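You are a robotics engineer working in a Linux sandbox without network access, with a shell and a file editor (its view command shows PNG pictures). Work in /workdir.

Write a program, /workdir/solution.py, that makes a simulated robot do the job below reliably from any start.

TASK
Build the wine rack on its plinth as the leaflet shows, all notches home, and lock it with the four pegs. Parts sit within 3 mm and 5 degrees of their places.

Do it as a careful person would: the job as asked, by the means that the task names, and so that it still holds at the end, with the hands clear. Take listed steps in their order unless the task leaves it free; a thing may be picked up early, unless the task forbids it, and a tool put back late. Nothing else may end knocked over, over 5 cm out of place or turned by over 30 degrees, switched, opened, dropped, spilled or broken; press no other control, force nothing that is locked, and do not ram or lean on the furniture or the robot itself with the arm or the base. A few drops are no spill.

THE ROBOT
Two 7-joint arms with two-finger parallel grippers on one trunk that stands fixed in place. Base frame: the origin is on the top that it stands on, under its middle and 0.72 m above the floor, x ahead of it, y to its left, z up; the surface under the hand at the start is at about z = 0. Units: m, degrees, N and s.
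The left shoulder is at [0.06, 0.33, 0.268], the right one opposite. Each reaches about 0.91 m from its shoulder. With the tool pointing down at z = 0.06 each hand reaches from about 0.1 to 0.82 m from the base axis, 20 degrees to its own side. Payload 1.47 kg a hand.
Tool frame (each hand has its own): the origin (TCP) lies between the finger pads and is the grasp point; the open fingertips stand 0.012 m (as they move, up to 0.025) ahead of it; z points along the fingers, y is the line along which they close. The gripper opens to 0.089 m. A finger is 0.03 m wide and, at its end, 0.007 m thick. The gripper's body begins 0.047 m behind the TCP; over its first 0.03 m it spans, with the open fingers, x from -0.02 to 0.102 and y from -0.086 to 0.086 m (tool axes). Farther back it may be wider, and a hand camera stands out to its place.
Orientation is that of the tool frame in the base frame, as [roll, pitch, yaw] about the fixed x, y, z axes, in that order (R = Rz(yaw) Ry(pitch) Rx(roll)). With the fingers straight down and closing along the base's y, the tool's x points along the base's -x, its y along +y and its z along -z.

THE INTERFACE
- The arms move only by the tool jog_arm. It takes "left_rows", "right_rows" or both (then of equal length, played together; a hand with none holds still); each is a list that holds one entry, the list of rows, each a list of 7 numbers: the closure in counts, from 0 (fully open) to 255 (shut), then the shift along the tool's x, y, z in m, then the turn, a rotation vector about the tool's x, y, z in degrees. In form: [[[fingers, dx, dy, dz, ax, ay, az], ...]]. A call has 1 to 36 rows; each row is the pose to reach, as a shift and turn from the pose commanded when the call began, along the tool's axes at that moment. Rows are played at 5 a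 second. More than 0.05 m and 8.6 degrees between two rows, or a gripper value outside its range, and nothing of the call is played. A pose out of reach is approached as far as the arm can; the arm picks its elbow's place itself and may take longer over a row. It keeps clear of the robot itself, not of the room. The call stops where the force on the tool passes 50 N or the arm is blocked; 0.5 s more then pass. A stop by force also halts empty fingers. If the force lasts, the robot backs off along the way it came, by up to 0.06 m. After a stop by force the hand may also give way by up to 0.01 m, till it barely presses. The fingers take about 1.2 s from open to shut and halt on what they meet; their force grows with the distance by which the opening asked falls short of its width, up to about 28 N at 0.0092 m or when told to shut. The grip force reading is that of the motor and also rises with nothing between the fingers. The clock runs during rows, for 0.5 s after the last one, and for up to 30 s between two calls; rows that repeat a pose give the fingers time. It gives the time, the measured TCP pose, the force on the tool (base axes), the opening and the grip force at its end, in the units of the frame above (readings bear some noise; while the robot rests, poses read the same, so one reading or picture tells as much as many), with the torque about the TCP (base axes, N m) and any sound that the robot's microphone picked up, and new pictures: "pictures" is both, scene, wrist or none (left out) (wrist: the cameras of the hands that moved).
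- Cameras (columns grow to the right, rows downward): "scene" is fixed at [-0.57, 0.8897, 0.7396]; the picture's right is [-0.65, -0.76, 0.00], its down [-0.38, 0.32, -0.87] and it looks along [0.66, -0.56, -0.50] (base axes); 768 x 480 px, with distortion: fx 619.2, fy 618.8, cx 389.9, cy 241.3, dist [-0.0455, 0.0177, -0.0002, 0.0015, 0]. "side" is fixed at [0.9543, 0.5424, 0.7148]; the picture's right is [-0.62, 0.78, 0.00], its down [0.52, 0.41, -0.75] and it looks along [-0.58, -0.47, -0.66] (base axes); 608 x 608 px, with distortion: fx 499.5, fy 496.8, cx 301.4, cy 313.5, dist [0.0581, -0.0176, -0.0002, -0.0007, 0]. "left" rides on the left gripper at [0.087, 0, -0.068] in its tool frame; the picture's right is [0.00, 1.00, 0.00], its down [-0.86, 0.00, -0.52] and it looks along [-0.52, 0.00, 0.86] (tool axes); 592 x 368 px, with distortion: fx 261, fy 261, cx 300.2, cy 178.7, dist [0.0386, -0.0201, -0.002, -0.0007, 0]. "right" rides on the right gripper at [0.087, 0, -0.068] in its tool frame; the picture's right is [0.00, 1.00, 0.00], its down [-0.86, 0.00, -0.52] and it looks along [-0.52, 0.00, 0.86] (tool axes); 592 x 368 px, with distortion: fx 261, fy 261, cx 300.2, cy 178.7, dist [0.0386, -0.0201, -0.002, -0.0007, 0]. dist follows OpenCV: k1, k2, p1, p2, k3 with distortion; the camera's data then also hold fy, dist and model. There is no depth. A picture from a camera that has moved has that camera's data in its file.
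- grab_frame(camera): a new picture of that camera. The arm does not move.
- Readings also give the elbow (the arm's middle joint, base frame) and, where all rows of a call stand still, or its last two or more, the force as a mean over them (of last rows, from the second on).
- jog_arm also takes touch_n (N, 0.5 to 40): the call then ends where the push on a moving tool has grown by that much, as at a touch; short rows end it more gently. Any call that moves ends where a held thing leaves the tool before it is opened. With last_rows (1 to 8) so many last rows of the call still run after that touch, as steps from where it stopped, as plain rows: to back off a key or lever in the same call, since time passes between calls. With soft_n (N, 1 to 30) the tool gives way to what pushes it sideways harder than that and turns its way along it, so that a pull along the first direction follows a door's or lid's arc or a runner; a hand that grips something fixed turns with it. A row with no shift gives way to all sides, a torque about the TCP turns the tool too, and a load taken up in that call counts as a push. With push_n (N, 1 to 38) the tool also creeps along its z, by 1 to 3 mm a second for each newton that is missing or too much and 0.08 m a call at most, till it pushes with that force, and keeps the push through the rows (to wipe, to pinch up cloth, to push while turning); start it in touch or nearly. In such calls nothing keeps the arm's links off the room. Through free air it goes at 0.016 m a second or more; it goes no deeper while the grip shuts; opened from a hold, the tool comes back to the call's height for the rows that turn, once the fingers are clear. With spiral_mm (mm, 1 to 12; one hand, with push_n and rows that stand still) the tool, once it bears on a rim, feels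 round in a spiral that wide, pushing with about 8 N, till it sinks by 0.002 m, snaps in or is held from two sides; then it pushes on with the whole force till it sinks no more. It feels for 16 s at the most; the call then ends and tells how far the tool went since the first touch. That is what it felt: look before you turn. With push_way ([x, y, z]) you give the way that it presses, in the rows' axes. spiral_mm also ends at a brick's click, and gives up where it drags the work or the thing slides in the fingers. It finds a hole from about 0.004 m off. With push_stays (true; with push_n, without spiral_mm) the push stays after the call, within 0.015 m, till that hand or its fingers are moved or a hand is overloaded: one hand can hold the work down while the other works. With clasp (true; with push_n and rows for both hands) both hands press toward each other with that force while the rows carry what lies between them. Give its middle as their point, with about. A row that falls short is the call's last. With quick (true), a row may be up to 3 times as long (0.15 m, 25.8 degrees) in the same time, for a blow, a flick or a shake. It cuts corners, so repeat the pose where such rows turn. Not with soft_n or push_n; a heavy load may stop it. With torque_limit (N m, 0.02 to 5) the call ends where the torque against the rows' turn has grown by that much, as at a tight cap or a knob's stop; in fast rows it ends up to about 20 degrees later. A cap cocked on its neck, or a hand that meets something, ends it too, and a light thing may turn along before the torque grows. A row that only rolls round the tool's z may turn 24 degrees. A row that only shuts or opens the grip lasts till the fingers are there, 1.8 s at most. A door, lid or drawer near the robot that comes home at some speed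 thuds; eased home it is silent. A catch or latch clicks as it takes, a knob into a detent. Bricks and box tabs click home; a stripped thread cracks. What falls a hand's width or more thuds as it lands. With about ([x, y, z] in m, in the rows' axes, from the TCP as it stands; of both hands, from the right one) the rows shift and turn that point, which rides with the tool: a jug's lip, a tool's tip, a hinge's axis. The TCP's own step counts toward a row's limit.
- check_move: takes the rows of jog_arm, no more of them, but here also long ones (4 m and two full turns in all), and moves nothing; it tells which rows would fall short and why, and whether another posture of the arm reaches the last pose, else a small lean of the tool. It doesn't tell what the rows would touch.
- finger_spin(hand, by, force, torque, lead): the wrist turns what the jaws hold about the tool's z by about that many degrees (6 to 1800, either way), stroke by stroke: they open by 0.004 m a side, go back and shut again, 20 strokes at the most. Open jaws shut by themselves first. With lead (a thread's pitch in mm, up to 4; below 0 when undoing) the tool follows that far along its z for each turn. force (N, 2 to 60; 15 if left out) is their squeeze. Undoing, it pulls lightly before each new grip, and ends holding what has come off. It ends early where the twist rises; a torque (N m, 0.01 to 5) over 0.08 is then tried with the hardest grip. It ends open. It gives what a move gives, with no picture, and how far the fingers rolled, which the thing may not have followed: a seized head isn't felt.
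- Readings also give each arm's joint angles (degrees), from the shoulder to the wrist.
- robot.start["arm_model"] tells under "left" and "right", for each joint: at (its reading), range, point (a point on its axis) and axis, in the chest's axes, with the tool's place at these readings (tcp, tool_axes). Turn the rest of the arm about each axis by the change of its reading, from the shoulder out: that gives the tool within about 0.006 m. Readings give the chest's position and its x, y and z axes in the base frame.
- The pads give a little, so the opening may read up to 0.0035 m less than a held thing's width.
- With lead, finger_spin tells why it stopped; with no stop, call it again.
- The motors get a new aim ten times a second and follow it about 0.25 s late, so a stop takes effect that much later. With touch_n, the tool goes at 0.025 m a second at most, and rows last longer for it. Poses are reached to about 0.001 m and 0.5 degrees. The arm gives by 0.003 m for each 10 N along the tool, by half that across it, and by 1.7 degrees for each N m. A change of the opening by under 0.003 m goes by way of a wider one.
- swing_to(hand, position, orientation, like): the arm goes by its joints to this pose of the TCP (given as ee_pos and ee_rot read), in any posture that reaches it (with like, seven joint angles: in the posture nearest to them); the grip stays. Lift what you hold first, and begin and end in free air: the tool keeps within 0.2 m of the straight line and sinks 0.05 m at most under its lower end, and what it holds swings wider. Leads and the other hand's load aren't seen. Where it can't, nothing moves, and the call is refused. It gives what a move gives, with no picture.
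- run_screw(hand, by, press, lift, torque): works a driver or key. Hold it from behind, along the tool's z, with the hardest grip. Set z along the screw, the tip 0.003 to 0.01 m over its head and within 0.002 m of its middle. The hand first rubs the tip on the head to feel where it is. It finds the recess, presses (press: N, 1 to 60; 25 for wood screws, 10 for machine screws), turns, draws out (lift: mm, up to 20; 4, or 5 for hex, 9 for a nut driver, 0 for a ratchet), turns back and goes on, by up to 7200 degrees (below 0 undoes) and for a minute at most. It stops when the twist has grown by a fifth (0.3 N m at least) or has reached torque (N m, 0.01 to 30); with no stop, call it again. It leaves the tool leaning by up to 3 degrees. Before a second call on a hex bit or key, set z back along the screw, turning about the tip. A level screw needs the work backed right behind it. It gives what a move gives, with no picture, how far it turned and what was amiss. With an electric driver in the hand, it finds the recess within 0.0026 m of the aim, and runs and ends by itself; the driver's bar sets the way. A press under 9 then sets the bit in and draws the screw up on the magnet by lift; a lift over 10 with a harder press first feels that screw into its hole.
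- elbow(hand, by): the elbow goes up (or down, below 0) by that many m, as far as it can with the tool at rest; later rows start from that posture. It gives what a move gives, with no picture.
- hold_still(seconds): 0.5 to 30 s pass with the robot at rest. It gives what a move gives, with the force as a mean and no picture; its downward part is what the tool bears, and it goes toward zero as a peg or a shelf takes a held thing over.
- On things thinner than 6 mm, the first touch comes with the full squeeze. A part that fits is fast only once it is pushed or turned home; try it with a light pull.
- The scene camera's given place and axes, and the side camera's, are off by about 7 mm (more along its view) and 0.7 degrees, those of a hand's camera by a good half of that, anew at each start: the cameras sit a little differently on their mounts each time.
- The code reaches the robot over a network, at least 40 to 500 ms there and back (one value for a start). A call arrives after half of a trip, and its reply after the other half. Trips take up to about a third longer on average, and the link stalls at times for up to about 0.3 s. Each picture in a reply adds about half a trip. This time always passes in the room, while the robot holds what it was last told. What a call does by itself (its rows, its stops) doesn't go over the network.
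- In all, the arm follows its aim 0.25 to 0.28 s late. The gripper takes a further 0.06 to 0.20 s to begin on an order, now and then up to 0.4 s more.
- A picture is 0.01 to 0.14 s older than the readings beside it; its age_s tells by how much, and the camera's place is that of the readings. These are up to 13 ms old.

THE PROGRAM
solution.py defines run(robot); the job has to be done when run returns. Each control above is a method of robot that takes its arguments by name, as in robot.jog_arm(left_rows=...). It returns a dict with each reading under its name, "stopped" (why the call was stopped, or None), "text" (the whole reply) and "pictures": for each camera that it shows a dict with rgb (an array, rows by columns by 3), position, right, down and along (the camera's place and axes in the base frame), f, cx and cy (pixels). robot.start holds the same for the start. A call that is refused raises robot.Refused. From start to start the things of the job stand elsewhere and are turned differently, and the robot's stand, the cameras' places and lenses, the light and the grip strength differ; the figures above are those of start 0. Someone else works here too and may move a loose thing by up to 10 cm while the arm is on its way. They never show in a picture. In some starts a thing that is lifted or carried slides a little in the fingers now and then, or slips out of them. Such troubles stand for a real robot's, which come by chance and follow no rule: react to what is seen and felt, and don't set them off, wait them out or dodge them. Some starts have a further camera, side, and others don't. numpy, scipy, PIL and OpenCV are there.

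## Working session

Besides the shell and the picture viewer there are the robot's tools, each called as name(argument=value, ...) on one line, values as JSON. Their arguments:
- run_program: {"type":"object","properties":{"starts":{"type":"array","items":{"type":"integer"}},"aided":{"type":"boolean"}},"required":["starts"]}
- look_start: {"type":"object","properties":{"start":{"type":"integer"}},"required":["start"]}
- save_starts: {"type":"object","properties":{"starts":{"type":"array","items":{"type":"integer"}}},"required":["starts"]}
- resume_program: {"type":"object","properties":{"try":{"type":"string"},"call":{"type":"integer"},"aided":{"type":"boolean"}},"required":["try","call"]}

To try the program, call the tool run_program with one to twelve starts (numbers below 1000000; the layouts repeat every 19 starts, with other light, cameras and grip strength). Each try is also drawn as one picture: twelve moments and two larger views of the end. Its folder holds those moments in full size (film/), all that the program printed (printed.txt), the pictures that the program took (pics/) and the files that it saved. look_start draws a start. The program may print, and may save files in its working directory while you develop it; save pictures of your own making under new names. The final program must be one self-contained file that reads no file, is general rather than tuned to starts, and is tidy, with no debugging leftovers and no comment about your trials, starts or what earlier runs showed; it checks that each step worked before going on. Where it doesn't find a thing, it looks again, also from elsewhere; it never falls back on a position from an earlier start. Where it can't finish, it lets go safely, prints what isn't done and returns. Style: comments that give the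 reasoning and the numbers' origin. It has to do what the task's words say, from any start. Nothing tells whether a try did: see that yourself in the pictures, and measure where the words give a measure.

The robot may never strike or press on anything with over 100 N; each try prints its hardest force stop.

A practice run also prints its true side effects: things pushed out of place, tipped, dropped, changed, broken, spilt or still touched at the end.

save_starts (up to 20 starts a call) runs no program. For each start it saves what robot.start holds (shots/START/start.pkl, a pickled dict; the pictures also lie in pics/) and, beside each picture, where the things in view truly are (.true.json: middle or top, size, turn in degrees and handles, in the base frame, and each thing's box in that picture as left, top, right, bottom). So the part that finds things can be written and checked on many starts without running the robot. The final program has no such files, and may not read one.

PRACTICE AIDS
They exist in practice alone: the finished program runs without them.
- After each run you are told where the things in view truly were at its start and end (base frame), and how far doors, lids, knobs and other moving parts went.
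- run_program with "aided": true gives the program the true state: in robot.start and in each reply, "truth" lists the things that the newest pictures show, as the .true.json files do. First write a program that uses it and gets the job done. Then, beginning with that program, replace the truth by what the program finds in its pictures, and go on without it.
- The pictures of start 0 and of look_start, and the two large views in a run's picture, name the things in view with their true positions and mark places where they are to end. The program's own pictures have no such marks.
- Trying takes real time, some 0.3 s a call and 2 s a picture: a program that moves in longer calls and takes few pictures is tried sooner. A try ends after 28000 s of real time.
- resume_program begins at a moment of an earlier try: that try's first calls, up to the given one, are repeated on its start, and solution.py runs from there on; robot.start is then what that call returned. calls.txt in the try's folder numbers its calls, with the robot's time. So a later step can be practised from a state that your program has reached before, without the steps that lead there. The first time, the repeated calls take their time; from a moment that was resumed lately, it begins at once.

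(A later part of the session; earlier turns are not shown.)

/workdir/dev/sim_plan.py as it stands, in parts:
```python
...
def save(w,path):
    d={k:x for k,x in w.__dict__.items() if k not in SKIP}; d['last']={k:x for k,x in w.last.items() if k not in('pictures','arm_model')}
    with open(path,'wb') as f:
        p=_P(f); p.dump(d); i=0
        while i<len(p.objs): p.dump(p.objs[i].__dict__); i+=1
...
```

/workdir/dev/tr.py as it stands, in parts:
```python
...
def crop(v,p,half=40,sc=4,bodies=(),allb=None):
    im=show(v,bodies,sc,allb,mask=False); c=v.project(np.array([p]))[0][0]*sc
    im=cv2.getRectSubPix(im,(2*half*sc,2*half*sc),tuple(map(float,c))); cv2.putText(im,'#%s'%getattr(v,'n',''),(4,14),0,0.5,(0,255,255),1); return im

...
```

View /workdir/v/large_044.png

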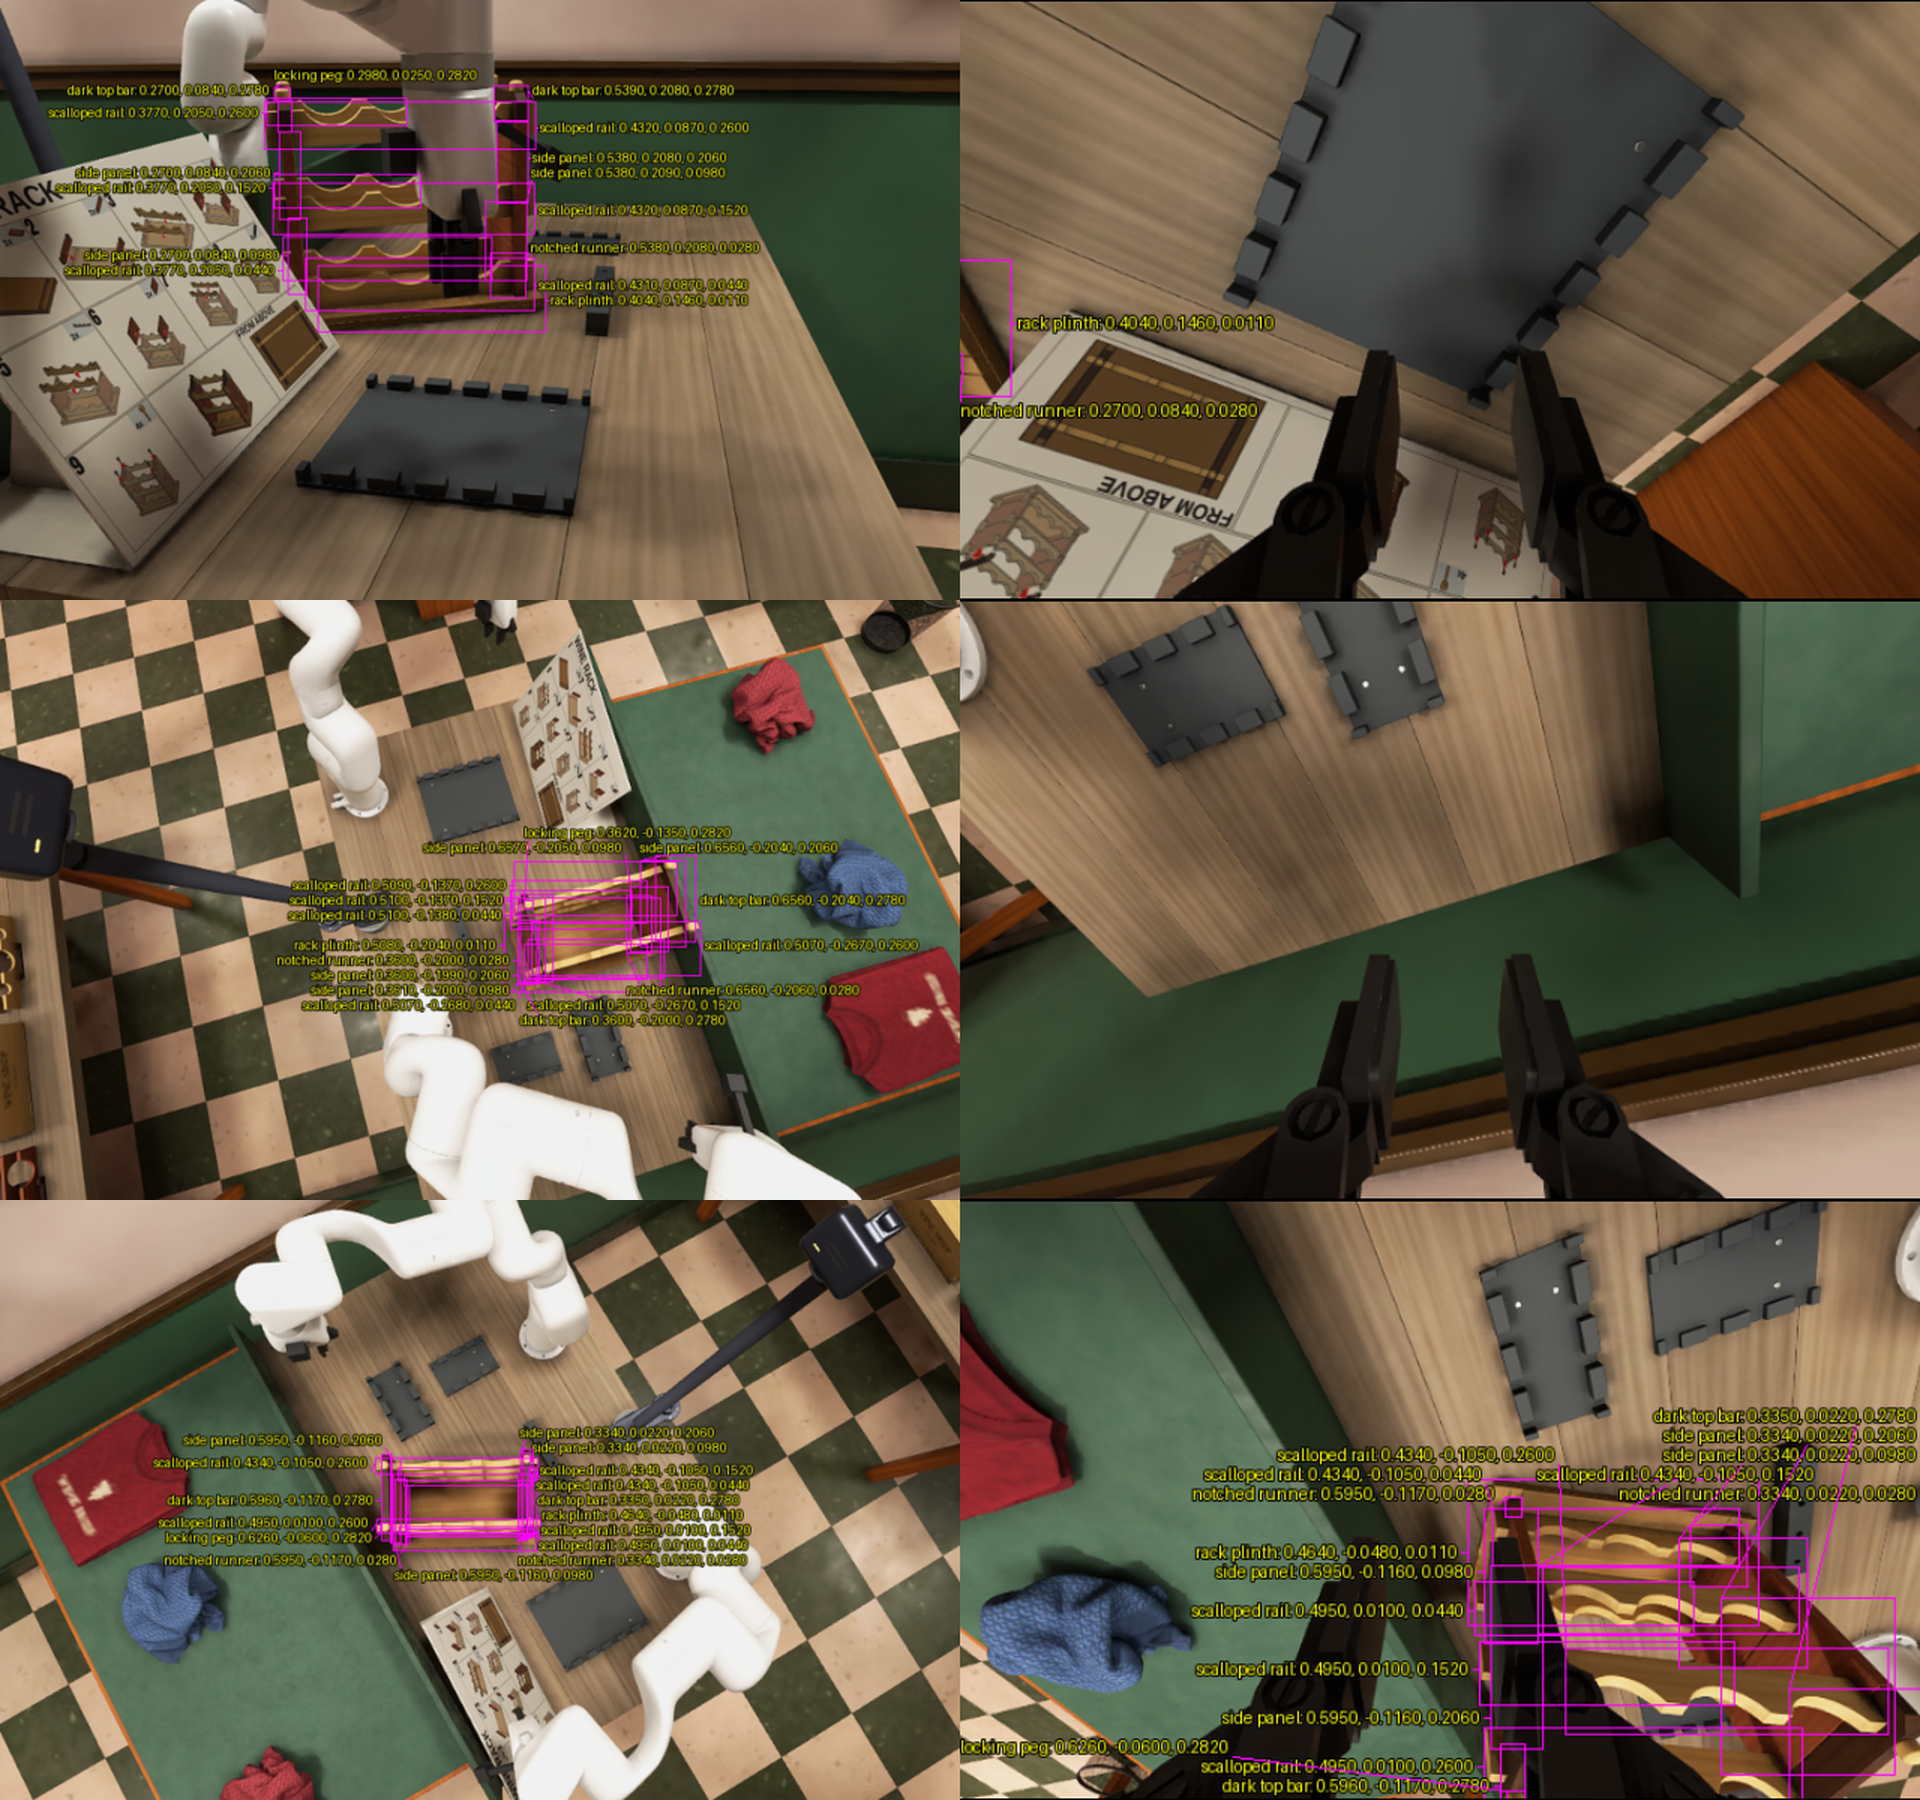

